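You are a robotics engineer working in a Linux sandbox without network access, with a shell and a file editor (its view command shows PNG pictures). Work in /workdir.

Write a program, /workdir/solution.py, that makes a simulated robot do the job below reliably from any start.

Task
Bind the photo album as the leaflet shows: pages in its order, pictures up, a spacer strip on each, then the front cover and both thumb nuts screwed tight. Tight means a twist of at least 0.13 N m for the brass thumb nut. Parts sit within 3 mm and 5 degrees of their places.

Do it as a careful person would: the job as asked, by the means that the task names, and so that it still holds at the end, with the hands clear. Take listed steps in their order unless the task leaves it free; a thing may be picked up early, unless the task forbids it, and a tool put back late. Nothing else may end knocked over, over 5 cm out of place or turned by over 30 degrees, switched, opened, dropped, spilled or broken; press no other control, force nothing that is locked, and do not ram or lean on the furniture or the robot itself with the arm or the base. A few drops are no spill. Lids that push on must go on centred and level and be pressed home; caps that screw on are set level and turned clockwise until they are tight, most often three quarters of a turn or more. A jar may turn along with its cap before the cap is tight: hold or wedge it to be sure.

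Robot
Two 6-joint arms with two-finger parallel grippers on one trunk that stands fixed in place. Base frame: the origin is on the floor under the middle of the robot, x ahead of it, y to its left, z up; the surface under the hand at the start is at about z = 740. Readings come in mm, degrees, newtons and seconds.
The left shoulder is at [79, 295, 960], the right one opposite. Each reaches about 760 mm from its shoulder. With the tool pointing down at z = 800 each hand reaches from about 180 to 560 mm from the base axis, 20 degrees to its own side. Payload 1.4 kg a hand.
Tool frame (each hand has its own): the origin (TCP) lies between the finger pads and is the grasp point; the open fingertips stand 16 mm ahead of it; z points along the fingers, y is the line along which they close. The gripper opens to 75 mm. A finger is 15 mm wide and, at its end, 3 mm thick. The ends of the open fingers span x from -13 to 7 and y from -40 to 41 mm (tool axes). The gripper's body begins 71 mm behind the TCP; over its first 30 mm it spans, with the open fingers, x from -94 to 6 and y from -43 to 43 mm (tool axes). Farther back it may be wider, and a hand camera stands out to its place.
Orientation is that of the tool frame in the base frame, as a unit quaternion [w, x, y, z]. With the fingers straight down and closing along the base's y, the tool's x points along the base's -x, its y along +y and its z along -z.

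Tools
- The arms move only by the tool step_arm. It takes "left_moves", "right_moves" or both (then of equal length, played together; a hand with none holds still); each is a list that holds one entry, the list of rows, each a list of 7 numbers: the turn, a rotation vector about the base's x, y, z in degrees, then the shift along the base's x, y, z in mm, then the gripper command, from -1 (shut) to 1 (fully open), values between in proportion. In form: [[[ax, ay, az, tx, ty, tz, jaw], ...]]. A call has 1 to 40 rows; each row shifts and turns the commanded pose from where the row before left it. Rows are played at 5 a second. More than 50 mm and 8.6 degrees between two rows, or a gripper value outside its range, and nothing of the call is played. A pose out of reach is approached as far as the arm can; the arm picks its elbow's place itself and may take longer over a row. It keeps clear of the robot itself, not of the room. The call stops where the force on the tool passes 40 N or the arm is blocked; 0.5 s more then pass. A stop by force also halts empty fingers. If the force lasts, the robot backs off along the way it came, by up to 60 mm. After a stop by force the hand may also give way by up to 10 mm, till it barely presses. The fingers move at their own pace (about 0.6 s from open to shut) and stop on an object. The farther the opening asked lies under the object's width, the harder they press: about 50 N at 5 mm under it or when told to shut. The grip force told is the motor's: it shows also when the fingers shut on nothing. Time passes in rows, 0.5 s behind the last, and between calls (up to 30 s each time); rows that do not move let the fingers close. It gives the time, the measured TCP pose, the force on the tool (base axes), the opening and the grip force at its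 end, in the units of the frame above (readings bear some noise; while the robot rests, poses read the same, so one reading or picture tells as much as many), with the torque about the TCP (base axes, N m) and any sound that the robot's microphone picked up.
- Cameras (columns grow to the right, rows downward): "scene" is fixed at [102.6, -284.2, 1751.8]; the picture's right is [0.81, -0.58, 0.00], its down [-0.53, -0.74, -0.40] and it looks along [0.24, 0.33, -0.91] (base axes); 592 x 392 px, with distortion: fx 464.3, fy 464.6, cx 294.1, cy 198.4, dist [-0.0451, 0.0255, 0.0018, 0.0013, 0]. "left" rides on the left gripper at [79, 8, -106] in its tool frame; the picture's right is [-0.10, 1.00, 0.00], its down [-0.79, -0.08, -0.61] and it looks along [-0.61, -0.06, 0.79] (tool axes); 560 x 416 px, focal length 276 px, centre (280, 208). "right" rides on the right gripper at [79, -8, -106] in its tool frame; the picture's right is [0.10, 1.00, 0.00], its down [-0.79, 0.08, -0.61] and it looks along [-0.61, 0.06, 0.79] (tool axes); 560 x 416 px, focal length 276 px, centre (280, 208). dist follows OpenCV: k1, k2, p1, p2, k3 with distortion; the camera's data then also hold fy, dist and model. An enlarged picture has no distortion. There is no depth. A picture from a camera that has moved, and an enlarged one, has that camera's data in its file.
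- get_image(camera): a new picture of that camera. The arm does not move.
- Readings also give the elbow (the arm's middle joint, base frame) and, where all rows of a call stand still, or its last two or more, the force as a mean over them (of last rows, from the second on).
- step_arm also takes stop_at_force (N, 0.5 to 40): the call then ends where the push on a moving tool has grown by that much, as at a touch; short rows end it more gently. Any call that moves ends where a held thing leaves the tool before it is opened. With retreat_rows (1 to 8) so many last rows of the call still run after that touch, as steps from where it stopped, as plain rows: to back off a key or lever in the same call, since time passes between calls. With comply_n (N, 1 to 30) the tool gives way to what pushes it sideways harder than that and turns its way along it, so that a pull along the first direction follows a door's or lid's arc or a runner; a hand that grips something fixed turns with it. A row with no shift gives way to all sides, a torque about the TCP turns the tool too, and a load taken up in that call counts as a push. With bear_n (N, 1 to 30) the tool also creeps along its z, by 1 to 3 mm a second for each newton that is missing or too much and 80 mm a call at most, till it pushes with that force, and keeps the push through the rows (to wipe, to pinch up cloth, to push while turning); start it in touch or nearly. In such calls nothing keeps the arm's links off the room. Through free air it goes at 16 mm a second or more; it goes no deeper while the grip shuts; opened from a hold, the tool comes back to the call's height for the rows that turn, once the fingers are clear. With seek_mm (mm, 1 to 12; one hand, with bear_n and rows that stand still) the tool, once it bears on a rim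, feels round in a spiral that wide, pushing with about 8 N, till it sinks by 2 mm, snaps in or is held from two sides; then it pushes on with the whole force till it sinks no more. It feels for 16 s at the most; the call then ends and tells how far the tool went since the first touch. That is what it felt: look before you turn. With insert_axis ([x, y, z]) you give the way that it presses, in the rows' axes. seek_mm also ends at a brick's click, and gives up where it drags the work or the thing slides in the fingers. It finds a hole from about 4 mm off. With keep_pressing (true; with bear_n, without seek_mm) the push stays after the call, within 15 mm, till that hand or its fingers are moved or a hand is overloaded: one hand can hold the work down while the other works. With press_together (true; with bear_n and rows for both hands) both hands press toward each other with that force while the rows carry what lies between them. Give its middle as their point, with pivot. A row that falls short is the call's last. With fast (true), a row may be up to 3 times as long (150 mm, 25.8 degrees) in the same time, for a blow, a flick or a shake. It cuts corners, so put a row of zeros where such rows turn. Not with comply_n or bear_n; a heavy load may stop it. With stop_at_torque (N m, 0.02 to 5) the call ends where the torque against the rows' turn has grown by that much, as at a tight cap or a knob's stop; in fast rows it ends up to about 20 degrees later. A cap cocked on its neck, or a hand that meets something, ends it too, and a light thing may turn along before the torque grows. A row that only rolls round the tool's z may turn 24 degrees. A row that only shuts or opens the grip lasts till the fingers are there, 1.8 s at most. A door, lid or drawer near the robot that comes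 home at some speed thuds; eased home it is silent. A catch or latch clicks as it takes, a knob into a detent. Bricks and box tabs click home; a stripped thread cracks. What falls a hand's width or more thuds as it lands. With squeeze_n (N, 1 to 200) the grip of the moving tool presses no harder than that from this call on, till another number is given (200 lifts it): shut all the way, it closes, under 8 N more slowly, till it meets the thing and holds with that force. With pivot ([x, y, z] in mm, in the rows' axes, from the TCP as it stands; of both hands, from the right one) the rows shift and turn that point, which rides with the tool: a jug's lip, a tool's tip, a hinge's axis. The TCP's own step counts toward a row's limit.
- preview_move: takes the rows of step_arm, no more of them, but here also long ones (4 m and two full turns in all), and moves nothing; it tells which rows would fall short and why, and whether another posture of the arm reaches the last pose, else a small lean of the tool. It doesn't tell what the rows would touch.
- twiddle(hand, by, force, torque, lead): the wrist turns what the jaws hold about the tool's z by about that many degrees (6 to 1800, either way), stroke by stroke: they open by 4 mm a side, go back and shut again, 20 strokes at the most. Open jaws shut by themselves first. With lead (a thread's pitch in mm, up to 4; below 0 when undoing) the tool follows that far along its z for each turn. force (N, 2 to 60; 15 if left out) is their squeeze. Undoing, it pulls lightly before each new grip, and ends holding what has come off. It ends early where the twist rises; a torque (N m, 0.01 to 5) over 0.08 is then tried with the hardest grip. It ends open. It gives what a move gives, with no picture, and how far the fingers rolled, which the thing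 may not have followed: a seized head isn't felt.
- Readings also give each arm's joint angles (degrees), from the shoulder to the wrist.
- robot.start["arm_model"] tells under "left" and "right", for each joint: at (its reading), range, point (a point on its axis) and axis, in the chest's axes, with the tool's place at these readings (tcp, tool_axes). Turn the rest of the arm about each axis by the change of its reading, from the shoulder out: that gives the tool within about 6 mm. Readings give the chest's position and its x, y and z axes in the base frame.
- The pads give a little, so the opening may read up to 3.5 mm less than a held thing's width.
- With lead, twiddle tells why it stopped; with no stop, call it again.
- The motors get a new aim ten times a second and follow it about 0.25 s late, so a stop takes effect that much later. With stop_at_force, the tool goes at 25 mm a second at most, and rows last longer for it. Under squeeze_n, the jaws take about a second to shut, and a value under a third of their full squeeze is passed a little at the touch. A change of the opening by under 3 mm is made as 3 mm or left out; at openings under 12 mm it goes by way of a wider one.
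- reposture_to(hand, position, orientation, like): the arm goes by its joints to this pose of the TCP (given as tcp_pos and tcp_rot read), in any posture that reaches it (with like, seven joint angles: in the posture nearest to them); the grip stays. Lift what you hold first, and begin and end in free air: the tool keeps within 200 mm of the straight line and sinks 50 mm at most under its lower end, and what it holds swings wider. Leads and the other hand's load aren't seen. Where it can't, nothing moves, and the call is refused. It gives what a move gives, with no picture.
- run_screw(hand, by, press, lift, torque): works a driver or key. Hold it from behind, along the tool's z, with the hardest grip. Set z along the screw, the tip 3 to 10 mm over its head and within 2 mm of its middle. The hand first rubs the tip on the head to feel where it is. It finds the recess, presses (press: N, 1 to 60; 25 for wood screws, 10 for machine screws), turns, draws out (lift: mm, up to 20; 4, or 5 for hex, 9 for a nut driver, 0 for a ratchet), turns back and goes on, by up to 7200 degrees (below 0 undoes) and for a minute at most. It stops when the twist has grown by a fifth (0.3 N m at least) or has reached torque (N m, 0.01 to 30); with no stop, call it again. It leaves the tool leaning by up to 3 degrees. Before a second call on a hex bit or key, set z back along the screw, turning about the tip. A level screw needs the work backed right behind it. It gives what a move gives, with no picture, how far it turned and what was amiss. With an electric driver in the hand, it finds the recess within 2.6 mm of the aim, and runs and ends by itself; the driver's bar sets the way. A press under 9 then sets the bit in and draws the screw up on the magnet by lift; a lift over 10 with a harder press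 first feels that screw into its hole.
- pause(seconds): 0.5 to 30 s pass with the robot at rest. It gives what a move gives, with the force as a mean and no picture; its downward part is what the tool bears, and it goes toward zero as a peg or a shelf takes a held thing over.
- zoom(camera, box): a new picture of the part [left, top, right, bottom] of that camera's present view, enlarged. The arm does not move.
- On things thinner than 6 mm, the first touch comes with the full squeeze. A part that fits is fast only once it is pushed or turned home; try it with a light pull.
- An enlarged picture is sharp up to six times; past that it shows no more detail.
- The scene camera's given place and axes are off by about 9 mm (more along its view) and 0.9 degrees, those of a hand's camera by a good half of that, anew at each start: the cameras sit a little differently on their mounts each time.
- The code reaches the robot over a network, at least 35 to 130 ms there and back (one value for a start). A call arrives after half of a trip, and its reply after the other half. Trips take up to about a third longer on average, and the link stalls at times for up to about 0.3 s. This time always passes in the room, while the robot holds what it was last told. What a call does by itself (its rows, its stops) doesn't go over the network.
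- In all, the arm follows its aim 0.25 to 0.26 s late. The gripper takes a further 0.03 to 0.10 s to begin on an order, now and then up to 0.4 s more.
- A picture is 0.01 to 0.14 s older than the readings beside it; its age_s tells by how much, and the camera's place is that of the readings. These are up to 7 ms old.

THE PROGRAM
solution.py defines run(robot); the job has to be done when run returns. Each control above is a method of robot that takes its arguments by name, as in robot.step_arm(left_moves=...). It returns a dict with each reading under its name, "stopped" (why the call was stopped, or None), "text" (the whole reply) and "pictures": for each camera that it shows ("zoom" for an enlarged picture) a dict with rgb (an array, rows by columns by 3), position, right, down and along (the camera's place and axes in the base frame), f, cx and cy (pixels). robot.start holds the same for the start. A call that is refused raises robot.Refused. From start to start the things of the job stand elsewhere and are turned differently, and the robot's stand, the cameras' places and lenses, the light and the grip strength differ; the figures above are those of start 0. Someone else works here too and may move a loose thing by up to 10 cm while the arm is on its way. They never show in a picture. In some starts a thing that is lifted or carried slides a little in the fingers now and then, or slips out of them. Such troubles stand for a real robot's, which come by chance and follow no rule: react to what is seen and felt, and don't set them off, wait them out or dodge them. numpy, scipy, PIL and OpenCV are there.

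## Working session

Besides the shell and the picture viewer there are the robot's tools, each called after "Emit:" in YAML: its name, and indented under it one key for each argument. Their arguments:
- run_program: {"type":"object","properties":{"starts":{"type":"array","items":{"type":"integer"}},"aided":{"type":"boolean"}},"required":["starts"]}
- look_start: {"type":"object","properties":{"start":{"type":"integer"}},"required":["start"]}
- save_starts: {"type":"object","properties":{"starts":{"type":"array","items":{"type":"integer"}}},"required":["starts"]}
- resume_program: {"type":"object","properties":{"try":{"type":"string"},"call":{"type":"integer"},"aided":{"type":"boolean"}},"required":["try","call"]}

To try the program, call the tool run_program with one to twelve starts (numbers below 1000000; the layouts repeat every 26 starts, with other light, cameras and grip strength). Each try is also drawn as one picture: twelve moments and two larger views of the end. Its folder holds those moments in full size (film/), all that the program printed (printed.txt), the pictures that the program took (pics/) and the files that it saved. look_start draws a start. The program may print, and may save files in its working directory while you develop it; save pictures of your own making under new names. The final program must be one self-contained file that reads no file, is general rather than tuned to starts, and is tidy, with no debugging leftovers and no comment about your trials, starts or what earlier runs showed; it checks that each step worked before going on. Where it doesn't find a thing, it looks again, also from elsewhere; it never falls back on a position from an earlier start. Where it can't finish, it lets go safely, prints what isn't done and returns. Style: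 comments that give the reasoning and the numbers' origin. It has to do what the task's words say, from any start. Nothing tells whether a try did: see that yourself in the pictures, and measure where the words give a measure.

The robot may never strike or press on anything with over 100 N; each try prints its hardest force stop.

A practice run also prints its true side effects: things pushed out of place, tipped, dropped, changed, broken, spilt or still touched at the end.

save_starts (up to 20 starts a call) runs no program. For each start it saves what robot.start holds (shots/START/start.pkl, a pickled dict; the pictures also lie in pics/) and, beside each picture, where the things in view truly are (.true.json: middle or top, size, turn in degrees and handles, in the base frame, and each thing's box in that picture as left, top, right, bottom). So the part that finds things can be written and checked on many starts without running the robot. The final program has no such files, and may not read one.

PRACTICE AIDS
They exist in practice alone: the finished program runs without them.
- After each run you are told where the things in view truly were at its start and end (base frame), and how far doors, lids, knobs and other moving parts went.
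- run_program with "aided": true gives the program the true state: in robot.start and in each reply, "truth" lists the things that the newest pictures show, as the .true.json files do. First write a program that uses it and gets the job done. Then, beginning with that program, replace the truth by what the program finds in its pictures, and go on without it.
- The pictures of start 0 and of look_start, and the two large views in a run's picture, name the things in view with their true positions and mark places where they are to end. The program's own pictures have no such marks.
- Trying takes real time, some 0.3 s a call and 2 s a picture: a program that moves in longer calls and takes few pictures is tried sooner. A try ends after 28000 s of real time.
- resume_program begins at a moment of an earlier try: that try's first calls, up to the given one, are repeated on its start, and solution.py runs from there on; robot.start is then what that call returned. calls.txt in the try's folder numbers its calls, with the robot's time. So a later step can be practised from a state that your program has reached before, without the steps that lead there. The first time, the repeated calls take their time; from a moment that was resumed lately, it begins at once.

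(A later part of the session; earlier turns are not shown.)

```bash
cd /workdir && cat src/d_arm.py src/f_rig.py
```

```text
# ---------------------------------------------------------------- the arms
# The readings are off by up to two centimetres, mostly through a constant error in each
# joint. Every picture of the board tells where a hand truly is, and the arm's model is
# fitted to all of those. Postures in this program are true joint angles.

JOINTS = [0, 1, 3, 4, 5, 6]         # the third of the seven told joints is fixed
FRICTION = np.array([0.18, 0.6, 0.45, 0.3, 0.33, 0.35])     # degrees a moving joint trails by
LINK_WEIGHTS = np.array([14.4, 9.6, 4.6, 3.9, 6.9])         # N, upper arm to hand, estimated
FLEX = np.array([0, 0.1, 0.1, 0.7, 0.7, 0.7])               # degrees of sag for each N m

# What the model may be off by: its base, the joints' zeros, their flex, the camera's mount.
MODEL_SPREAD = np.array([[20, 20, 10, 0.3, 0.3, 2], [1.5, 1.5, 1.5, 3, 3, 3],
                         [0, 0.1, 0.1, 0.4, 0.4, 0.5], [4, 4, 4, 0.5, 0.5, 0.5]])
ARM_BALLS = 68      # so many balls fill an arm; any further ones are its load
FINGERTIPS = np.array([[5.9, -39, 14.4], [5.9, 39, 14.4]])  # as the hand's camera sees them, open


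class Arm:
    def __init__(self, start, side):
        model = start["arm_model"][side]
        chest = from_axes(start["chest position"], start["chest axes"])
        self.side = side
        self.zero, self.limits = np.array(model["at"])[JOINTS], np.array(model["range"])[JOINTS].T
        self.points = apply(chest, np.array(model["point"])[JOINTS])
        self.axes = unit(np.array(model["axis"])[JOINTS] @ chest[:3, :3].T)
        self.tool_at_zero = chest @ from_axes(model["tcp"], model["tool_axes"])
        self.twists = np.zeros((6, 4, 4))
        self.twists[:, :3, :3] = np.cross(np.eye(3), self.axes[:, None])
        self.twists[:, :3, 3] = np.cross(self.points, self.axes)
        self.lens = start["pictures"][side]
        self.errors, self.fixes, self.tip_pixels = np.zeros((4, 6)), [], None
        self.light = 0.0                # sum of its camera's pictures with open fingers
        self.cast_of_light = 0          # how its camera's tones differ from the kit's colours
        self.stand = np.eye(4)          # the robot's base in the board's frame
        self.read(start)
        self.told_mount = inv(self.reading) @ told_place(self.lens)
        self.update()
        self.command, self.jaw = self.reading, 75.0     # as last commanded
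        self.aim = self.posture         # the posture that this command is meant to give
        self.heading = np.zeros(6)      # the way each joint went last
        self.droop = np.zeros(6)        # reading less command, friction apart
        self.load = None                # the part in its fingers
        self.load_in_hand = None        # that part's pose from the tool, as the model has the tool
        self.load_in_lens = None        # and from the hand's camera
        self.taken_at = None            # the tool's pose when it gripped that part

    def read(self, reply):
        w, x, y, z = reply[self.side + "_tcp_rot"]
        self.reading = pose(reply[self.side + "_tcp_pos"], Rotation.from_quat([x, y, z, w]).as_matrix())
        self.angles = np.array(reply[self.side + "_joint angles"])[JOINTS]
        self.opening = reply[self.side + "_opening"]
        self.force = np.array(reply[self.side + "_force"])
        self.torque = np.array(reply[self.side + "_torque"])

    def update(self):
        self.base = self.stand @ pose(self.points[0]) @ motion(self.errors[0]) @ pose(-self.points[0])
        self.mount = self.told_mount @ motion(self.errors[3])

    def links(self, q):
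        """How each link has moved from the told posture, in the robot's frame."""
        a = np.radians(q - self.zero)[..., None, None]
        M = np.eye(4) + np.sin(a) * self.twists + (1 - np.cos(a)) * (self.twists @ self.twists)
        for j in range(1, 6):
            M[..., j, :, :] = M[..., j - 1, :, :] @ M[..., j, :, :]
        return M

    def joints(self, M):
        R = M[..., :3, :3]
        return (R @ self.points[..., None])[..., 0] + M[..., :3, 3], (R @ self.axes[..., None])[..., 0]

    def slack(self, q):
        """True less read joint angles."""
        M = self.links(q)
        points, axes = self.joints(M)
        palm = (M[..., 5:, :, :] @ self.tool_at_zero @ [-40, 0, -90, 1])[..., :3]
        middles = np.concatenate([(points[..., 1:5, :] + points[..., 2:, :]) / 2, palm], -2)
        levers = np.cross(middles[..., None, :, :] - points[..., None, :], [0, 0, -1e-3])
        carried = np.triu(np.ones((6, 5)), -1) * LINK_WEIGHTS
        torque = np.einsum("...jla,...ja,jl->...j", levers, axes, carried)
        return self.errors[1] + (FLEX + self.errors[2]) * torque

    @property
    def posture(self):
        return self.angles + self.slack(self.angles)

    def tool(self, q=None):
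        """The true pose of the tool in the board's frame."""
        return self.base @ self.links(self.posture if q is None else q)[..., 5, :, :] @ self.tool_at_zero

    def order(self, q, heading):
        """The pose to command so that joints which go this way come to the posture q."""
        angles = q - self.slack(q - self.errors[1]) + FRICTION * heading - self.droop
        return self.links(angles)[..., 5, :, :] @ self.tool_at_zero

    def solve(self, T, seed=None):
        """Postures for tool poses, and the degrees left to the joints' ends (< 0: no reach)."""
        goal = inv(self.base) @ T
        if seed is None:                # elbow up, turned toward the goal
            d = goal[..., :3, 3] - self.points[0]
            seed = np.zeros(T.shape[:-2] + (6,)) + (0, 35, 75, 45, 90, 0)
            seed[..., 0] = np.degrees(np.arctan2(d[..., 1], d[..., 0])) * self.axes[0, 2]
        q = np.zeros(T.shape[:-2] + (6,)) + seed
        # The elbow is straight at 14 degrees and the wrist locks up at its ends: stay off both.
        low, high = self.limits + self.errors[1] + [[0, 0, 20, 0, 4, 0], [0, 0, 0, 0, -4, 0]]
        for _ in range(30):
            M = self.links(q)
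            points, axes = self.joints(M)
            tool = M[..., 5, :, :] @ self.tool_at_zero
            miss = gap(goal, tool) * (1, 1, 1, 3, 3, 3)
            if norm(miss).max() < 0.01:
                break
            J = np.concatenate([np.radians(np.cross(axes, tool[..., None, :3, 3] - points)), 3 * axes], -1)
            step = np.linalg.solve(J @ np.swapaxes(J, -1, -2) + 0.003 * np.eye(6), J @ miss[..., None])[..., 0]
            q = np.clip(q + step / np.maximum(1, abs(step).max(-1, keepdims=True) / 20), low, high)
        # Near straight, a degree of the elbow is worth about a quarter of the others' reach.
        spare = np.minimum((q - low) / (1, 1, 4, 1, 1, 1), high - q).min(-1)
        return q, np.where(norm(miss) < 0.3, spare, -1.0)

    def learn(self, camera):
        """Fit the model anew, with one more true place of the hand's camera."""
        self.fixes = [fix for fix in self.fixes if abs(fix[0] - self.angles).max() > 2][-60:]
        self.fixes.append((self.angles, camera))
        angles, places = (np.array(part) for part in zip(*self.fixes))

        def misfit(x):
            self.errors = x.reshape(4, 6) * MODEL_SPREAD
            self.update()
            miss = gap(places, self.tool(angles + self.slack(angles)) @ self.mount)
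            miss = (miss / (1, 1, 1, 0.2, 0.2, 0.2)).ravel()    # the gears' play, mm and degrees
            if self.tip_pixels is not None:
                tips = Picture(self.lens, View(self.mount)).project(FINGERTIPS)
                miss = np.r_[miss, (tips - self.tip_pixels).ravel() / 0.7]
            return np.r_[x, miss / (1 + (miss / 3) ** 2) ** 0.25]   # wild ones count for less

        misfit(least_squares(misfit, (self.errors / np.maximum(MODEL_SPREAD, 1e-9)).ravel(),
                             method="lm", ftol=1e-4).x)
        self.aim = self.posture

    def restand(self, change):
        """The board has shifted: in its frame, the arm and all its fixes are moved by this."""
        self.stand = change @ self.stand
        self.fixes = [(angles, change @ camera) for angles, camera in self.fixes]
        self.update()

    def balls(self, q, opening=None):
        """Middles and radii of balls that fill the arm and its load at the postures q."""
        M = self.base @ self.links(q)
        points, axes = self.joints(M)
        tool = M[..., 5, :, :] @ self.tool_at_zero
        hand = hand_balls(self.opening if opening is None else opening)
        if self.load is not None:
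            load = body_balls(self.load)
            hand = np.vstack([hand, np.c_[apply(self.load_in_hand, load[:, :3]), load[:, 3]]])
        wrist = (tool @ [-44, 0, -167, 1])[..., :3]
        shoulder, elbow, cuff = (points[..., j, :] for j in (1, 2, 3))
        limb = [(wrist, 38), (wrist + 22 * axes[..., 4, :], 36), ((wrist + cuff) / 2, 42), (cuff, 48)]
        for t in (0.2, 0.4, 0.6, 0.8, 1):
            limb += [(cuff + t * (elbow - cuff), 55), (shoulder + t * (elbow - shoulder), 50)]
        middles = np.stack([middle for middle, _ in limb], -2)
        fingers = hand[:, :3] @ np.swapaxes(tool[..., :3, :3], -1, -2) + tool[..., None, :3, 3]
        return np.concatenate([middles, fingers], -2), np.r_[[r for _, r in limb], hand[:, 3]]


def told_place(data):
    return from_axes(data["position"], [data["right"], data["down"], data["along"]])


def hand_balls(opening):
    """Rows of x, y, z and radius: wrist, camera with its stalk, rail and fingers."""
    rows = [(-44, 0, z, 31) for z in (-100, -120, -140)]
    rows += [(85, 0, -113, 24), (55, 0, -113, 16), (30, 0, -113, 16), (2, 0, -105, 22), (-80, 0, -95, 22)]
    rows += [(x, y, -73, 16) for x in (-83, -57, -31, -5) for y in (-33, -11, 11, 33)]
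    for side in (-1, 1):
        rows += [(x, side * (opening / 2 + y), z, r) for x, y, z, r in (
            (2, 1.5, 13, 3.5), (-4, 1.5, 13, 3.5), (0, 2, 5, 5), (-10, 2, 4, 5), (-1, 3, -7, 7),
            (-17, 3, -8, 7), (-4, 4, -23, 10), (-26, 4, -23, 10), (-7, 9, -40, 13), (-27, 9, -40, 13),
            (-47, 9, -42, 13), (-9, 18, -56, 15), (-32, 18, -56, 15), (-54, 18, -56, 15), (-74, 18, -58, 15))]
    return np.array(rows, float)


def body_balls(body):
    """Balls of the body's thickness, at most 20 mm apart, over its first piece."""
    low, high = body.spans()[0]
    r = (high[2] - low[2]) / 2
    X = corners(*(np.linspace(low[k] + r, high[k] - r, int((high[k] - low[k]) / 20) + 2) for k in (0, 1)),
                [low[2] + r])
    return np.c_[X, np.full(len(X), r)]


# ---------------------------------------------------------------- looking and moving

LEVERS = np.array([8, 8, 6, 4, 3, 2])       # about how many mm a degree of each joint moves the hand
CREEP = 1.5     # mm a row at which the soft joints no longer overshoot
BERTH = 30      # mm: at about this distance the robot holds one arm off the other
LIKELY, SURE = 0.62, 0.8    # a true fit finds nine tenths of the board's edges, a false one about half

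# Where the hands have no business: the table, the leaflet's place behind the board, and
# what stands on the table beside the board.
KEEP_OUT = (Body("surroundings", np.eye(4)).box((-900, 900), (-900, 900), (0, TABLE_Z))
            .box((190, 900), (-900, 900), (0, 900)).box((250, 900), (-900, 900), (0, 1500))
            .box((-900, 900), (-900, -550), (0, 840)).box((-900, 900), (360, 900), (0, 800)))


class Trouble(Exception):
    """A step cannot go on as planned."""


class Lost(Trouble):
    """A part is not where it was, on the table or in the hand."""


class Path:
    """Rows for one arm, built from postures."""

    def __init__(self, arm):
        self.arm, self.rows = arm, []
        self.aim, self.heading, self.command, self.jaw = arm.aim, arm.heading, arm.command, arm.jaw

    def row(self, command):
        step = gap(command, self.command)
        parts = int(max(norm(step[:3]) / 49, norm(step[3:]) / 8.5)) + 1     # a row's limits
        # The robot keeps 0.1 mm and 0.01 degrees of a row; the rest goes into the next one.
        way, spin = (step[:3] / parts).round(1), (step[3:] / parts).round(2)
        self.rows += [[*spin.tolist(), *way.tolist(), self.jaw / 37.5 - 1]] * parts
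        self.command = pose(self.command[:3, 3] + parts * way, turn(*parts * spin) @ self.command)

    def to(self, q, pace=35, heading=None):
        """Go by the joints, `pace` mm a row, each joint commanded ahead by its friction."""
        change = q - self.aim
        if heading is None:
            heading = np.where(abs(change) > 0.1, np.sign(change), self.heading)
        count = int(max(norm(change * LEVERS) / pace, norm(change) / 7.5)) + 1
        for command in self.arm.order(np.linspace(self.aim, q, count + 1)[1:], heading):
            self.row(command)
        self.aim, self.heading = q, heading
        return self

    def line(self, T, pace=15, heading=None):
        """Take the tool to the pose T along a straight line."""
        start = self.arm.tool(self.aim)
        way = gap(T, start)
        for part in np.linspace(0, 1, int(norm(way) / 12) + 2)[1:]:
            step = pose(start[:3, 3] + part * way[:3], turn(*part * way[3:]) @ start)
            self.to(self.arm.solve(step, self.aim)[0], pace, heading)
        return self

    def along(self, way, pace=15, heading=None):
        return self.line(pose(way) @ self.arm.tool(self.aim), pace, heading)

    def run_up(self, q, way):
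        """Come to q with every joint already moving as it will to go on by `way`.

        Friction and the gears' play then lie on the same side each time, so the hand lands
        within half a millimetre of its last landing and goes on without a sideways jump.
        """
        change = q - self.arm.solve(pose(-np.asarray(way)) @ self.arm.tool(q), q)[0]
        heading = np.where(change > -0.15, 1, -1)
        back = q - heading * np.maximum(abs(change), 0.5 + 2 * FRICTION)
        return self.to(back, 15).rest(1).to((back + q) / 2, 4, heading).to(q, CREEP, heading).rest(1)

    def grip(self, opening):
        self.jaw = float(opening)
        return self.rest(1)

    def rest(self, rows):
        for _ in range(rows):
            self.row(self.command)
        return self


class Rig:
    """The robot with what it knows of the table."""

    def __init__(self, robot):
        self.robot = robot
        self.left, self.right = self.arms = [Arm(robot.start, side) for side in ("left", "right")]
        self.board, self.album = make_board(), make_album()
        self.scene = [self.board, self.album]
        self.trunk = make_trunk()
        self.taught = False         # whether the arms' models have been fitted from all sides
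        self.rng = np.random.default_rng(0)

    def other(self, arm):
        return self.left if arm is self.right else self.right

    def in_view(self):
        """All that can hide something; a thing in a hand is put where that hand has it."""
        loads = [arm.load for arm in self.arms if arm.load is not None]
        return self.scene + loads

    # -------- pictures

    def shoot(self, arm, view, points=None, other_view=None):
        """A picture from a hand's camera, enlarged round the points, with the robot blanked out."""
        if points is None:
            data = self.robot.get_image(camera=arm.side)["pictures"][arm.side]
        else:
            whole = Picture(arm.lens, view)
            u = np.clip(whole.project(points), 0, whole.size)
            # Past 4 pixels to the mm a picture shows rounded edges that the models lack.
            least = max(1 / 6, whole.f / (4 * norm(points.mean(0) - view.T[:3, 3])))
            half = whole.size / 2 * np.clip((np.ptp(u, axis=0) / whole.size).max(), least, 1)
            middle = np.clip((u.min(0) + u.max(0)) / 2, half, whole.size - half)
            box = [float(edge) for edge in (*(middle - half), *(middle + half))]
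            data = self.robot.zoom(camera=arm.side, box=box)["pictures"]["zoom"]
        picture, other = Picture(data, view), self.other(arm)
        for each, own in ((arm, view), (other, other_view)):
            tool = each.tool() if own is None else own.T @ inv(each.mount)
            margin = 6 if each.tip_pixels is None else 3 if own is None else 1
            picture.hide([apply(tool, X) for X in hand_shape(each.opening)], margin)
        cube = corners(*[(-0.7, 0.7)] * 3)
        picture.hide([middle + r * cube for middle, r in zip(*other.balls(other.posture)) if r > 20], 0)
        return picture

    def place_camera(self, picture, known):
        """Fit a wide picture's view to the board: from where it is expected, else by the back cover.

        Returns the share of the board's edges that were found, or 0 where no fit is likely.
        """
        view, expected = picture.view, picture.view.T
        guesses = itertools.chain([(expected, (3, 3, 3, 0.7, 0.7, 0.7), None)] * known,
                                  ((inv(board) @ expected, (4, 4, 12, 3, 3, 2), shift(z=JIG_Z))
                                   for board in list(guess_boards(picture))),
                                  [(expected, (8, 8, 8, 3, 3, 3), None)])
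        best, place = 0, expected
        for view.T, spread, pivot in guesses:
            share = fit([picture], [self.board, self.album], [Freedom(view, spread, pivot)], self.in_view())[0]
            if share > max(best, LIKELY):
                best, place = share, view.T
            if share > SURE:
                break
        view.T = place
        return best

    def fix(self, arm):
        """Find a hand's true place from a wide picture of the board, and return the picture."""
        expected = arm.tool() @ arm.mount
        picture = self.shoot(arm, View(expected))
        known = len(arm.fixes) > 2
        if arm.opening > 74.5:
            arm.light = arm.light + picture.rgb.max(-1).astype(np.float32)
            arm.tip_pixels = find_fingertips(arm) if known else None
        share = self.place_camera(picture, known)
        # A taught arm errs by under 6 mm and 0.7 degrees; more means a false fit or a board that has slid.
        miss = gap(picture.view.T, expected)
        if self.taught and (norm(miss[:2]) > 6 or abs(miss[5]) > 0.7):
            note("! board slid", miss, share)
            if share < SURE:
                picture.view.T = expected
                return picture
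            change = level_motion(picture.view.T, expected)
            self.trunk.T = change @ self.trunk.T
            for each in self.arms:
                each.restand(change)
        if share:
            arm.learn(picture.view.T)
        return picture

    # -------- room to move

    def room(self, arm, q, ignore=(), opening=None, others=None):
        """The least distance from the arm at the postures q to anything else."""
        return self.gaps(arm, q, ignore, opening, others).min(1)

    def gaps(self, arm, q, ignore=(), opening=None, others=None):
        """Likewise for each of the arm's balls; `others` are postures of the other arm."""
        middles, radii = arm.balls(np.atleast_2d(q), opening)
        X, r = middles.reshape(-1, 3), np.tile(radii, len(middles))
        least = np.full(len(X), 60.0)
        for body in [KEEP_OUT, self.trunk] + [b for b in self.scene if b not in ignore]:
            spans, Y = np.array(body.spans()), apply(inv(body.T), X)
            near = norm(Y - np.clip(Y, spans.min((0, 1)), spans.max((0, 1)))) - r < least
            least[near] = np.minimum(least[near], body.distance(X[near]) - r[near])
        other, berth = self.other(arm), BERTH * np.tile(np.arange(len(radii)) < ARM_BALLS, len(middles))
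        for posture in [other.posture] if others is None else others:
            Y, s = other.balls(posture)
            least = np.minimum(least, (cdist(X, Y) - s).min(1) - r - berth)
        shoulder = norm(middles - apply(arm.base, arm.points[1])) - radii - 65
        return np.minimum(least.reshape(len(middles), -1), np.where(radii < 50, shoulder, np.inf))

    def route(self, arm, goal, margin):
        """Postures that lead to the goal: straight if that is free, else by one or two more."""
        def leeway(q):      # of the arm and of its load, which may have slid 25 mm in the fingers
            own, load = np.split(self.gaps(arm, q), [ARM_BALLS], 1)
            return np.c_[own.min(1), load.min(1, initial=np.inf) - 25]

        def length(a, b):
            return norm((a - b) * LEVERS)

        def free(a, b):
            q = np.linspace(a, b, int(length(a, b) / 15) + 2)
            # Close to its ends a way need not have more room than they have.
            needed = np.minimum(margin, (tight - (1, 4) + 0.05 * length(q[:, None], ends)[..., None]).min(1))
            return all((leeway(q[k::3]) >= needed[k::3]).all() for k in range(min(3, len(q))))

        ends = np.array([arm.aim, goal])
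        tight = leeway(ends)
        if free(*ends):
            return [goal]
        rng = self.rng
        for _ in range(4):
            seeds = ends[0] + np.clip(rng.uniform(-0.3, 1.3, (150, 1)), 0, 1) * (ends[1] - ends[0])
            tools = arm.tool(seeds)
            for T in tools:
                T[:3, :3] = (turn(*rng.normal(0, 14, 3)) @ T)[:3, :3]
                T[:3, 3] += rng.uniform((-110, -50, 0), (20, 50, 200))
            q, reach = arm.solve(tools, seeds)
            q = q[reach > 3]
            q = q[leeway(q).min(1) > margin + 5]
            q = q[np.argsort(length(q[:, None], ends).sum(1))[:50]]
            first, last = ([via for via in q if free(end, via)] for end in ends)
            pairs = sorted(itertools.product(first, last),
                           key=lambda p: length(ends[0], p[0]) + length(*p) + length(p[1], goal))
            for a, b in pairs[:100]:
                if free(a, b):
                    return [a, b, goal]
        raise Trouble(f"no free way for the {arm.side} arm")

    def viewpoint(self, arm, points, direction, distance, others=None, margin=25):
        """A posture whose camera has the points in clear view from about that direction."""
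        rng, count, target = self.rng, 2000, points.mean(0)
        lens = Picture(arm.lens, View(np.eye(4)))
        back = unit(unit(direction) + rng.normal(0, 0.3, (count, 3)) * rng.uniform(0, 1, (count, 1)))
        far = distance * rng.uniform(1, 1.4, count)
        # The fingers fill the picture from row 160 down, so the target goes above them.
        ahead = lens.rays(rng.uniform((130, 55), (430, 125), (count, 2)))
        cameras = np.tile(np.eye(4), (count, 1, 1))
        cameras[:, :3, :3] = triad(-back, rng.normal(size=(count, 3))) @ np.swapaxes(triad(ahead, (1, 0, 0)), 1, 2)
        cameras[:, :3, 3] = target + far[:, None] * back
        x = (points - cameras[:, None, :3, 3]) @ cameras[:, :3, :3]
        u = lens.f * x[..., :2] / x[..., 2:] + lens.centre
        unseen = ((u < 12) | (u > (548, 160))).any(-1)
        other = self.other(arm)
        middles, radii = other.balls(other.posture if others is None else others[0])
        sight = unit(cameras[:, None, :3, 3] - points)
        for middle, r in zip(middles[radii > 6], radii[radii > 6]):
            depth = np.maximum(0, (sight * (middle - points)).sum(-1))
            unseen |= norm(middle - points) ** 2 - depth ** 2 < r * r
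        q, reach = arm.solve(cameras @ inv(arm.mount))
        too_flat = np.maximum(0, 0.85 * unit(direction)[2] - back[:, 2])     # flat parts show edge on
        cost = (3 * unseen.mean(1) + 2 * norm(back - unit(direction)) + 6 * too_flat + far / distance
                + norm((q - arm.aim) * LEVERS) / 2000)
        order = [k for k in np.argsort(cost) if reach[k] > 3]
        for batch in np.array_split(order, len(order) // 40 + 1) if order else ():
            roomy = self.room(arm, q[batch], opening=75, others=others and others + [other.posture]) > margin
            if roomy.any():
                return q[batch[roomy.argmax()]]
        raise Trouble(f"no place for the {arm.side} camera to look from")

    # -------- moves

    def play(self, path, **options):
        """Play a path's rows. Returns why the robot stopped or fell short, or None."""
        arm = path.arm
        for first in range(0, len(path.rows), 40):
            rows = path.rows[first:first + 40]
            reply = self.robot.step_arm(**{arm.side + "_moves": [rows]}, **options)
            self.take(reply)
            if reply["stopped"] or "out of reach" in reply["text"]:
                note("! short", [line for line in reply["text"].splitlines() if "row" in line])
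                # Either way the robot's next rows count from where the hand has got to.
                arm.command, arm.aim, arm.jaw = arm.reading, arm.posture, 37.5 * (rows[-1][6] + 1)
                return reply["stopped"] or "it cannot go as far"
        arm.command, arm.aim, arm.heading, arm.jaw = path.command, path.aim, path.heading, path.jaw
        return None

    def take(self, reply):
        for arm in self.arms:
            arm.read(reply)
            if arm.load is not None:
                arm.load.T = arm.tool() @ arm.load_in_hand

    def do(self, path, **options):
        arm, stopped = path.arm, self.play(path, **options)
        if arm.load is not None and arm.opening < 0.4 * arm.load.width:
            raise Lost(f"the {arm.load.name} has left the fingers")
        if stopped:
            raise Trouble(f"the {arm.side} arm stopped: {stopped}")

    def insist(self, arm, deeds):
        """Try one way after another to do something; after a mishap the hand is raised first."""
        for deed in deeds[:-1]:
            try:
                return deed()
            except Lost:
                raise
            except Trouble as why:
                print(f"Trying again, as {why}.")
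                self.play(Path(arm).along((0, 0, 25), 5))
        return deeds[-1]()

    def reach(self, arm, T, seed=None):
        q, spare = arm.solve(T, seed)
        if np.min(spare) < 0:
            raise Trouble(f"a place is out of the {arm.side} arm's reach")
        return q

    def rest_posture(self, arm):
        """High up on the arm's own side; the lean keeps the wrist off the end of its range."""
        return arm.solve(arm.stand @ shift(290, 450 if arm is self.left else -450, 1040) @ turn(y=-15) @ DOWN)[0]

    def park(self, arm):
        def go():
            path = Path(arm)
            for q in self.route(arm, self.rest_posture(arm), 15):
                path.to(q, 50)
            self.do(path.rest(2))

        self.insist(arm, [go] * 3)

    def with_room(self, arm, plan):
        """Make a plan for an arm; where there is none, have the other arm step aside first."""
        try:
            return plan()
        except Trouble:
            self.park(self.other(arm))
            return plan()

    def travel(self, arm, goal, margin=15, way=None):
        """Go to a posture through free air; with `way`, end in a run-up for going on so."""
        before = goal if way is None else arm.solve(pose(-np.asarray(way)) @ arm.tool(goal), goal)[0]
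        if self.room(arm, goal)[0] < min(margin, self.room(arm, goal, others=[])[0]):
            self.park(self.other(arm))
        path = Path(arm)
        for q in self.with_room(arm, lambda: self.route(arm, before, margin)):
            path.to(q, 35 if arm.load else 50)
        self.do(path.rest(2) if way is None else path.run_up(goal, way))
        if way is not None:
            lag = np.clip(arm.posture - goal, -1, 1)
            arm.droop, arm.aim = arm.droop + lag, goal + lag

    def look(self, arm, points, direction, distance, others=None, margin=25):
        """Take an empty hand to where it sees the points, and return its wide picture."""
        def go():
            goal = self.with_room(arm, lambda: self.viewpoint(arm, points, direction, distance, others, margin))
            self.travel(arm, goal, margin - 8)
            # A joint that is commanded ahead creeps on, so the lead is taken off for a steady view.
            self.do(Path(arm).to(arm.posture, heading=np.zeros(6)).grip(75).rest(2))

        self.insist(arm, [go] * 3)
        return self.fix(arm)
```

```bash
cd /workdir && cat src/g_survey.py src/h_take.py
```

```text
# ---------------------------------------------------------------- taking stock

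JIG = corners((-60, 60), (-80, 80), [JIG_Z])
RACKS = corners((-150, 90), (-335, -195), [850])
TRAY = corners((-165, 70), (70, 270), [RAIL_Z])             # strips and nuts
BOARD = corners((-260, 200), (-430, 400), [MAT_Z])          # with the table round it
BEHIND = corners((200, 350), (-300, 300), (750, 1010))      # where the leaflet stands

# Views from unlike sides teach the arms' models and show all the parts.
TOURS = dict(left=((JIG, (-0.5, 0.4, 1)), (TRAY, (-0.6, 0, 1)), (JIG, (0, 0.8, 1)),
                   (TRAY, (-0.2, -0.3, 1)), (JIG, (-1, 0.2, 0.8)), (TRAY, (-0.2, 0.3, 1))),
             right=((JIG, (-0.4, -0.5, 1)), (JIG, (-1, -0.3, 0.9)), (JIG, (0.2, -0.6, 1)),
                    (RACKS, (-0.3, 0.5, 1)), (RACKS, (-0.6, 0, 1)), (RACKS, (-0.2, -0.5, 1))))
IN_RACK = (2, 0.3, 0.3, 2, 0.5, 0.2)        # how a sheet may stand off in its slot


def around(part, margin):
    """The corners of a box round a part."""
    low, high = part.spans()[0]
    return apply(part.T, corners(*zip(low - margin, high + margin)))


class Survey(Rig):
    def __init__(self, robot):
        super().__init__(robot)
        self.sheets, self.spacers, self.nuts = {}, [], []

    def find_board(self):
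        """Look for the board from high up, where nothing on the table can be in the way."""
        arm = self.left
        self.do(Path(self.right).to(self.rest_posture(self.right)))
        for y, z, lean in ((140, 1080, 20), (40, 1060, 20), (280, 1100, 26), (140, 1060, 32), (140, 1040, 10)):
            self.do(Path(arm).to(self.reach(arm, shift(330, y, z) @ turn(z=-20) @ turn(y=-lean) @ DOWN)).rest(3))
            told = arm.tool() @ arm.mount
            picture = self.shoot(arm, View(told))
            if self.place_camera(picture, False):
                arm.stand = level_motion(picture.view.T, told)
                return arm.learn(picture.view.T)
        raise Trouble("the board with the back cover is not to be seen")

    def take_stock(self):
        unnamed = [make_sheet("pink", shift(x, y, 762) @ turn(x=-91.5) @ shift(z=-1)) for x, y in SLOTS]
        self.scene += unnamed
        self.find_board()
        pictures = []
        for arm in self.arms:
            for points, direction in TOURS[arm.side]:
                if not self.right.fixes:
                    self.trunk.T = self.right.stand = self.left.base
                    self.right.update()
                # An arm keeps a wide berth till its model has been taught.
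                pictures.append(self.look(arm, points, direction, 300, margin=35 if len(arm.fixes) > 2 else 55))
                arm.cast_of_light = self.light_in(pictures[-1])
                if points is TRAY:
                    self.spacers += self.spot(arm, pictures[-1], make_spacer, [RAIL_Z], 5 - len(self.spacers))
                    self.nuts += self.spot(arm, pictures[-1], make_nut, [MAT_Z], 2 - len(self.nuts))
        self.name_sheets(unnamed, pictures)
        self.taught = True

    def spot(self, arm, wide, make, levels, count):
        """Add to the scene up to `count` parts of a kind that a hand sees lying at such heights."""
        found = []
        for level in levels if count > 0 else ():
            for T in guess_places(wide, make(np.eye(4)), level, BOARD, self.in_view(), self.light_in(wide)):
                part = make(T)
                settle(part, self.scene)
                if abs(part.T[2, 3] - level) > 7:       # nothing there to lie on: a shaded wall
                    continue
                if fit([wide], [part], [Freedom(part, (2, 2, 0.3, 0.3, 0.3, 2))], self.in_view())[0] < 0.35:
                    continue
                close = self.shoot(arm, wide.view, around(part, 10))
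                share = fit([close], [part], [Freedom(part, (1, 1, 0.3, 0.3, 0.3, 1))], self.in_view())[0]
                note("spot", part.name, part.T[:3, 3], round(heading_of(part.T)), round(share, 2))
                if share > 0.6:
                    found.append(part)
                    self.scene.append(part)
                    if len(found) == count:
                        return found
        return found

    def tone_at(self, pictures, points):
        """The typical tone that the pictures have at these points where nothing hides them."""
        found = []
        for picture in pictures:
            eye, u = picture.view.T[:3, 3], picture.project(points)
            depth = cast(self.in_view(), eye, unit(points - eye))[0]
            columns, rows = u[picture.shows(u) & (depth > norm(points - eye) - 0.5)].round().astype(int).T
            found.append(tone(picture.rgb[rows, columns]))
        found = np.vstack(found)
        return np.median(found, 0) if len(found) > 5 else None

    def light_in(self, picture):
        """The cast of a wide picture's light, going by the grey mat."""
        mat = self.tone_at([picture], corners(range(-175, 120, 12), range(-370, 285, 12), [MAT_Z]))
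        return 0 if mat is None else mat - tone(COLOURS["mat"])

    def name_sheets(self, unnamed, pictures):
        """Tell the sheets in the racks apart by the colour of their backs."""
        back = corners(range(-40, 41, 10), range(-130, -60, 10), [0])
        for sheet, direction in itertools.product(unnamed, ((-0.4, -0.6, 1), (0, -0.4, 1), None)):
            if self.tone_at(pictures, apply(sheet.T, back)) is None:
                if direction is None:
                    raise Trouble("the back of a sheet in the racks is not to be seen")
                pictures.append(self.look(self.right, apply(sheet.T, back), direction, 250))
        seen = np.array([self.tone_at(pictures, apply(sheet.T, back)) for sheet in unnamed])
        names = PAGE_COLOURS + ("navy",)
        unlike = cdist(seen[:, 1:], tone([COLOURS[name] for name in names])[:, 1:], "sqeuclidean")
        self.sheets = {names[k]: make_sheet(names[k], unnamed[slot].T)
                       for slot, k in zip(*linear_sum_assignment(unlike))}
        self.scene = [body for body in self.scene if body not in unnamed] + list(self.sheets.values())
        for sheet in self.sheets.values():
            fit(pictures[:-4:-1], [sheet], [Freedom(sheet, IN_RACK)], self.scene)

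    def read_leaflet(self):
        """The pages' colours in the leaflet's order."""
        target = BEHIND
        for arm, side in ((self.left, 0.15), (self.left, 0.35), (self.right, -0.15), (self.right, -0.35)):
            wide = self.look(arm, target, (-1, side, 0.5), 450)
            leaflet = make_leaflet(find_leaflet(wide))
            fit([wide], [leaflet], [Freedom(leaflet, (4, 4, 4, 1, 1, 1))], self.scene, coarse=False)
            target = apply(leaflet.T, corners([0], (-210, 210), (100, 297)))
            order = self.order_in(self.shoot(arm, wide.view, target), leaflet)
            note("leaflet", leaflet.T[:3, 3], round(heading_of(leaflet.T), 1), order)
            if order:
                self.scene.append(leaflet)
                return order
        raise Trouble("the leaflet cannot be read")

    def order_in(self, picture, leaflet):
        """Read the hue of the punched margin in each drawing of a page; None if one is unclear.

        The steps stand five in a row, in cells of 80.4 by 86.2 mm; every second adds a page.
        """
        margin = (0, 185.5, 227) + np.linspace(-1, 1, 9)[:, None] * (0, -4.5, 9)      # in cell 1
        paper = corners([0], range(-190, -20, 10), [282])                             # beside the title
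        patches = [margin - (0, 80.4 * (cell % 5), 86.2 * (cell // 5)) for cell in range(1, 10, 2)]
        tones = [self.tone_at([picture], apply(leaflet.T, X)) for X in patches + [paper]]
        if any(t is None for t in tones):
            return None
        hues = (np.array(tones[:-1]) - tones[-1])[:, 1:]
        unlike = cdist(unit(hues), unit(tone([COLOURS[name] for name in PAGE_COLOURS])[:, 1:]))
        steps, colours = linear_sum_assignment(unlike ** 2)
        if norm(hues).min() < 0.35 or unlike[steps, colours].max() > 0.45:
            return None
        return [PAGE_COLOURS[k] for k in colours]


# ---------------------------------------------------------------- picking up

DESCENT = (0, 0, -12)
NUT_HEADING = -30   # of the hand that sets a nut on: the other one then sees between its fingers
LEANS = range(14, 45, 6)    # a hand reaches farther the more its fingers point away from the robot


# How parts stand from the back cover when their holes meet the tips of the posts.

def on_tips(slope):
    return shift(z=POST_HEIGHT) @ turn(x=-slope)


def nut_on_tip(x):
    return shift(x, 0, POST_HEIGHT) @ turn(z=NUT_HEADING)


# Poses of the tool from the parts. The fingertips stand 16 mm ahead of the tool's origin.

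def sheet_grip(lean):
    """By the faces, 17 mm in from the free end."""
    return shift(-20, -122, 2) @ turn(x=90) @ turn(y=-lean) @ DOWN


def strip_grip(lean, ahead):
    """Across the middle, the strip this far ahead of the tool's origin."""
    return shift(z=1.5) @ turn(y=-lean) @ DOWN @ shift(1, 0, -ahead)


def nut_grip(lean, heading=0):
    """By the upper 8 mm, so that the fingertips stay off the cover when the nut is home."""
    return shift(z=NUT_HEIGHT / 2) @ turn(z=heading) @ turn(y=-lean) @ DOWN @ shift(1.5, 0, -14 - lean / 25)


def in_slot(sheet):
    """A sheet's pose when stood upright in its slot, where it cannot jam, and its way out.

    From the farther racks that way slants toward the robot, so the elbow need not straighten.
    """
    middle = apply(sheet.T, (0, 0, sheet.thickness / 2))
    return pose(middle, turn(x=-90)) @ shift(z=-sheet.thickness / 2), np.array([-16 * (middle[0] > 0), 0, 48])


class Picker(Survey):
    def choose(self, arm, plans, ignore):
        """The first plan for whose tool poses the arm has ample reach and room, or else the best."""
        q, spare = arm.solve(np.concatenate(list(plans.values())))
        room = self.room(arm, q, ignore, 35, [])
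        worst = np.minimum(np.where(spare < 0, -99, spare), room + 4).reshape(len(plans), -1).min(1)
        if worst.max() < 0:
            raise Trouble(f"the {arm.side} hand has no reach or no room for a grip")
        return list(plans)[np.argmax(worst > min(worst.max() - 1, 4))]

    def hover(self, arm, T, way=DESCENT):
        """Go to a tool pose. Returns a picture from there, and how the arm's model errs there."""
        self.travel(arm, self.reach(arm, T), way=way)
        if arm.jaw < 75:
            self.do(Path(arm).grip(75))
        wide = self.fix(arm)
        return wide, arm.tool() @ arm.mount @ inv(wide.view.T)

    def lift(self, arm, part, error, squeeze, way):
        """Shut the fingers on a part and raise it, if their opening shows that it is there."""
        self.do(Path(arm).grip(0).rest(4), squeeze_n=squeeze)
        note("opening", part.name, arm.opening)
        if not 0.5 * part.width < arm.opening < part.width + 5:
            self.do(Path(arm).grip(min(75, arm.opening + 20)).rest(2).along(way))
            raise Lost(f"the {part.name} is not between the fingers")
        self.scene.remove(part)
        arm.load, arm.load_in_hand, arm.taken_at = part, inv(arm.tool()) @ error @ part.T, arm.tool()
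        arm.load_in_lens = inv(arm.mount) @ arm.load_in_hand
        if self.play(Path(arm).along(way, 8)) and arm.tool()[2, 3] < arm.taken_at[2, 3] + 12:
            self.let_go(arm, inv(error) @ arm.taken_at @ arm.load_in_hand)
            self.do(Path(arm).grip(min(75, arm.opening + 25)).rest(2).along(way))
            raise Trouble(f"the {part.name} does not come up")

    def let_go(self, arm, place):
        part, arm.load = arm.load, None
        part.T = place
        self.scene.append(part)

    def plan_sheet(self, sheet):
        """A grip for a sheet, and the least slope at which it can be held to the posts.

        The flatter it is, the better it slides on, but the wrist has to stay above the
        sheets that are still in the racks.
        """
        arm, (upright, out) = self.right, in_slot(sheet)
        plans = [(sheet_grip(lean), slope) for slope in range(16, 35) for lean in (22, 16, 28, 34, 40)]
        poses = [T @ grip for grip, slope in plans for T in
                 (upright, pose(out) @ upright, *(shift(z=z) @ self.album.T @ on_tips(slope) for z in (-4, 25)))]
        q, spare = arm.solve(np.array(poses))
        good = ((spare > 3) & (self.room(arm, q, [sheet], 30, []) > 3)).reshape(-1, 4).all(1)
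        if not good.any():
            raise Trouble(f"there is no way to bring the {sheet.name} to the posts")
        return plans[good.argmax()]

    def take_sheet(self, sheet, grip):
        arm, (upright, out) = self.right, in_slot(sheet)
        wide, error = self.hover(arm, pose(out) @ upright @ grip, -out / 4)
        share = fit([wide], [sheet], [Freedom(sheet, IN_RACK)], self.in_view())[0]
        note("in rack", round(share, 2), gap(sheet.T, upright))
        if share < 0.4:
            raise Lost(f"the {sheet.name} is not to be seen in its rack")
        sheet.T = in_slot(sheet)[0]
        self.do(Path(arm).grip(38).line(error @ sheet.T @ grip, 7).rest(1))
        self.lift(arm, sheet, error, 30, out)

    def take_lying(self, part, grip, squeeze):
        """Take a strip or nut with the left hand. It may have been moved since it was last seen."""
        arm = self.left
        wide, error = self.hover(arm, shift(z=42) @ part.T @ grip)
        close = self.shoot(arm, wide.view, around(part, 12))
        if fit([close], [part], [Freedom(part, (2, 2, 0.3, 0.3, 0.3, 2 * (not part.rods)))], self.in_view())[0] < 0.55:
            raise Lost(f"the {part.name} is no longer where it was")
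        self.do(Path(arm).grip(42).line(error @ shift(z=3) @ part.T @ grip, 5).rest(1))
        # The pads are narrow and the arm lands 2 mm off, so the last of the way is steered by sight.
        for near_enough in (1.5, 1.5, 1.8, 2.1, 2.4, 2.7, 3):
            view = View(inv(error) @ arm.tool() @ arm.mount)
            close = self.shoot(arm, view, around(part, 8))
            if fit([close], [part], [Freedom(view, (2, 2, 2, 0, 0, 0.2), part.T)], self.in_view())[0] < 0.5:
                self.do(Path(arm).along((0, 0, 40)))
                raise Lost(f"the {part.name} is no longer where it was")
            miss = gap(view.T @ inv(arm.mount), part.T @ grip)[:3]
            error = arm.tool() @ arm.mount @ inv(view.T)
            note("  grip miss", miss, end="")
            if norm(miss) < near_enough:
                break
            self.do(Path(arm).along(-miss, CREEP).rest(1))
        self.lift(arm, part, error, squeeze, (0, 0, 42))

    def take_spacer(self, spacer):
        arm = self.left
        if not -115 < heading_of(spacer.T) < 65:        # the wrist's range; both ends are alike
            spacer.T = spacer.T @ turn(z=180)
        # On the rails the fingers can reach past the strip; elsewhere they just touch the ground.
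        tips = apply(spacer.T, corners((-8, 8), (-20, -12, 12, 20), [-5]))
        raised = all(body.distance(tips).min() > 0 for body in self.scene + [KEEP_OUT])
        places = [shift(z=z) @ T for T in (spacer.T, self.album.T @ shift(z=35)) for z in (3, 40)]
        grips = {lean: strip_grip(lean, 11.5 if raised else 14) for lean in (*range(10, 46, 5), 5, 0)}
        grip = grips[self.choose(arm, {lean: places @ grip for lean, grip in grips.items()}, [spacer, self.album])]
        self.take_lying(spacer, grip, 15)

    def take_nut(self, nut, x):
        arm = self.left
        nut.T = nut.T @ turn(z=-heading_of(nut.T))
        heading, lean = self.choose(arm, {
            (heading, lean): [shift(z=z) @ T @ nut_grip(lean) for z in (0, 35)
                              for T in (nut.T @ turn(z=heading), self.album.T @ nut_on_tip(x))]
            for lean in LEANS for heading in (-30, 0, -60, 30, -90, 60, 90)}, [nut, self.album])
        nut.T = nut.T @ turn(z=heading)
        self.take_lying(nut, nut_grip(lean), 20)

    def search_for(self, make, near, levels):
        """Look for one more strip or nut, first round a place, then all over the board."""
        near = corners((-70, 70), (-70, 70), [MAT_Z]) + (*near[:2], 0)
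        for points, direction in ((near, (-0.2, 0.2, 1)), (TRAY, (-0.5, 0, 1)), (near, (0.2, -0.3, 1)),
                                  (TRAY, (0.1, 0.4, 1)), (JIG, (-0.3, 0, 1)), (JIG, (0.3, 0.3, 1))):
            for part in self.spot(self.left, self.look(self.left, points, direction, 320), make, levels, 1):
                return part
        raise Trouble(f"no further {make(np.eye(4)).name} is to be found")
```

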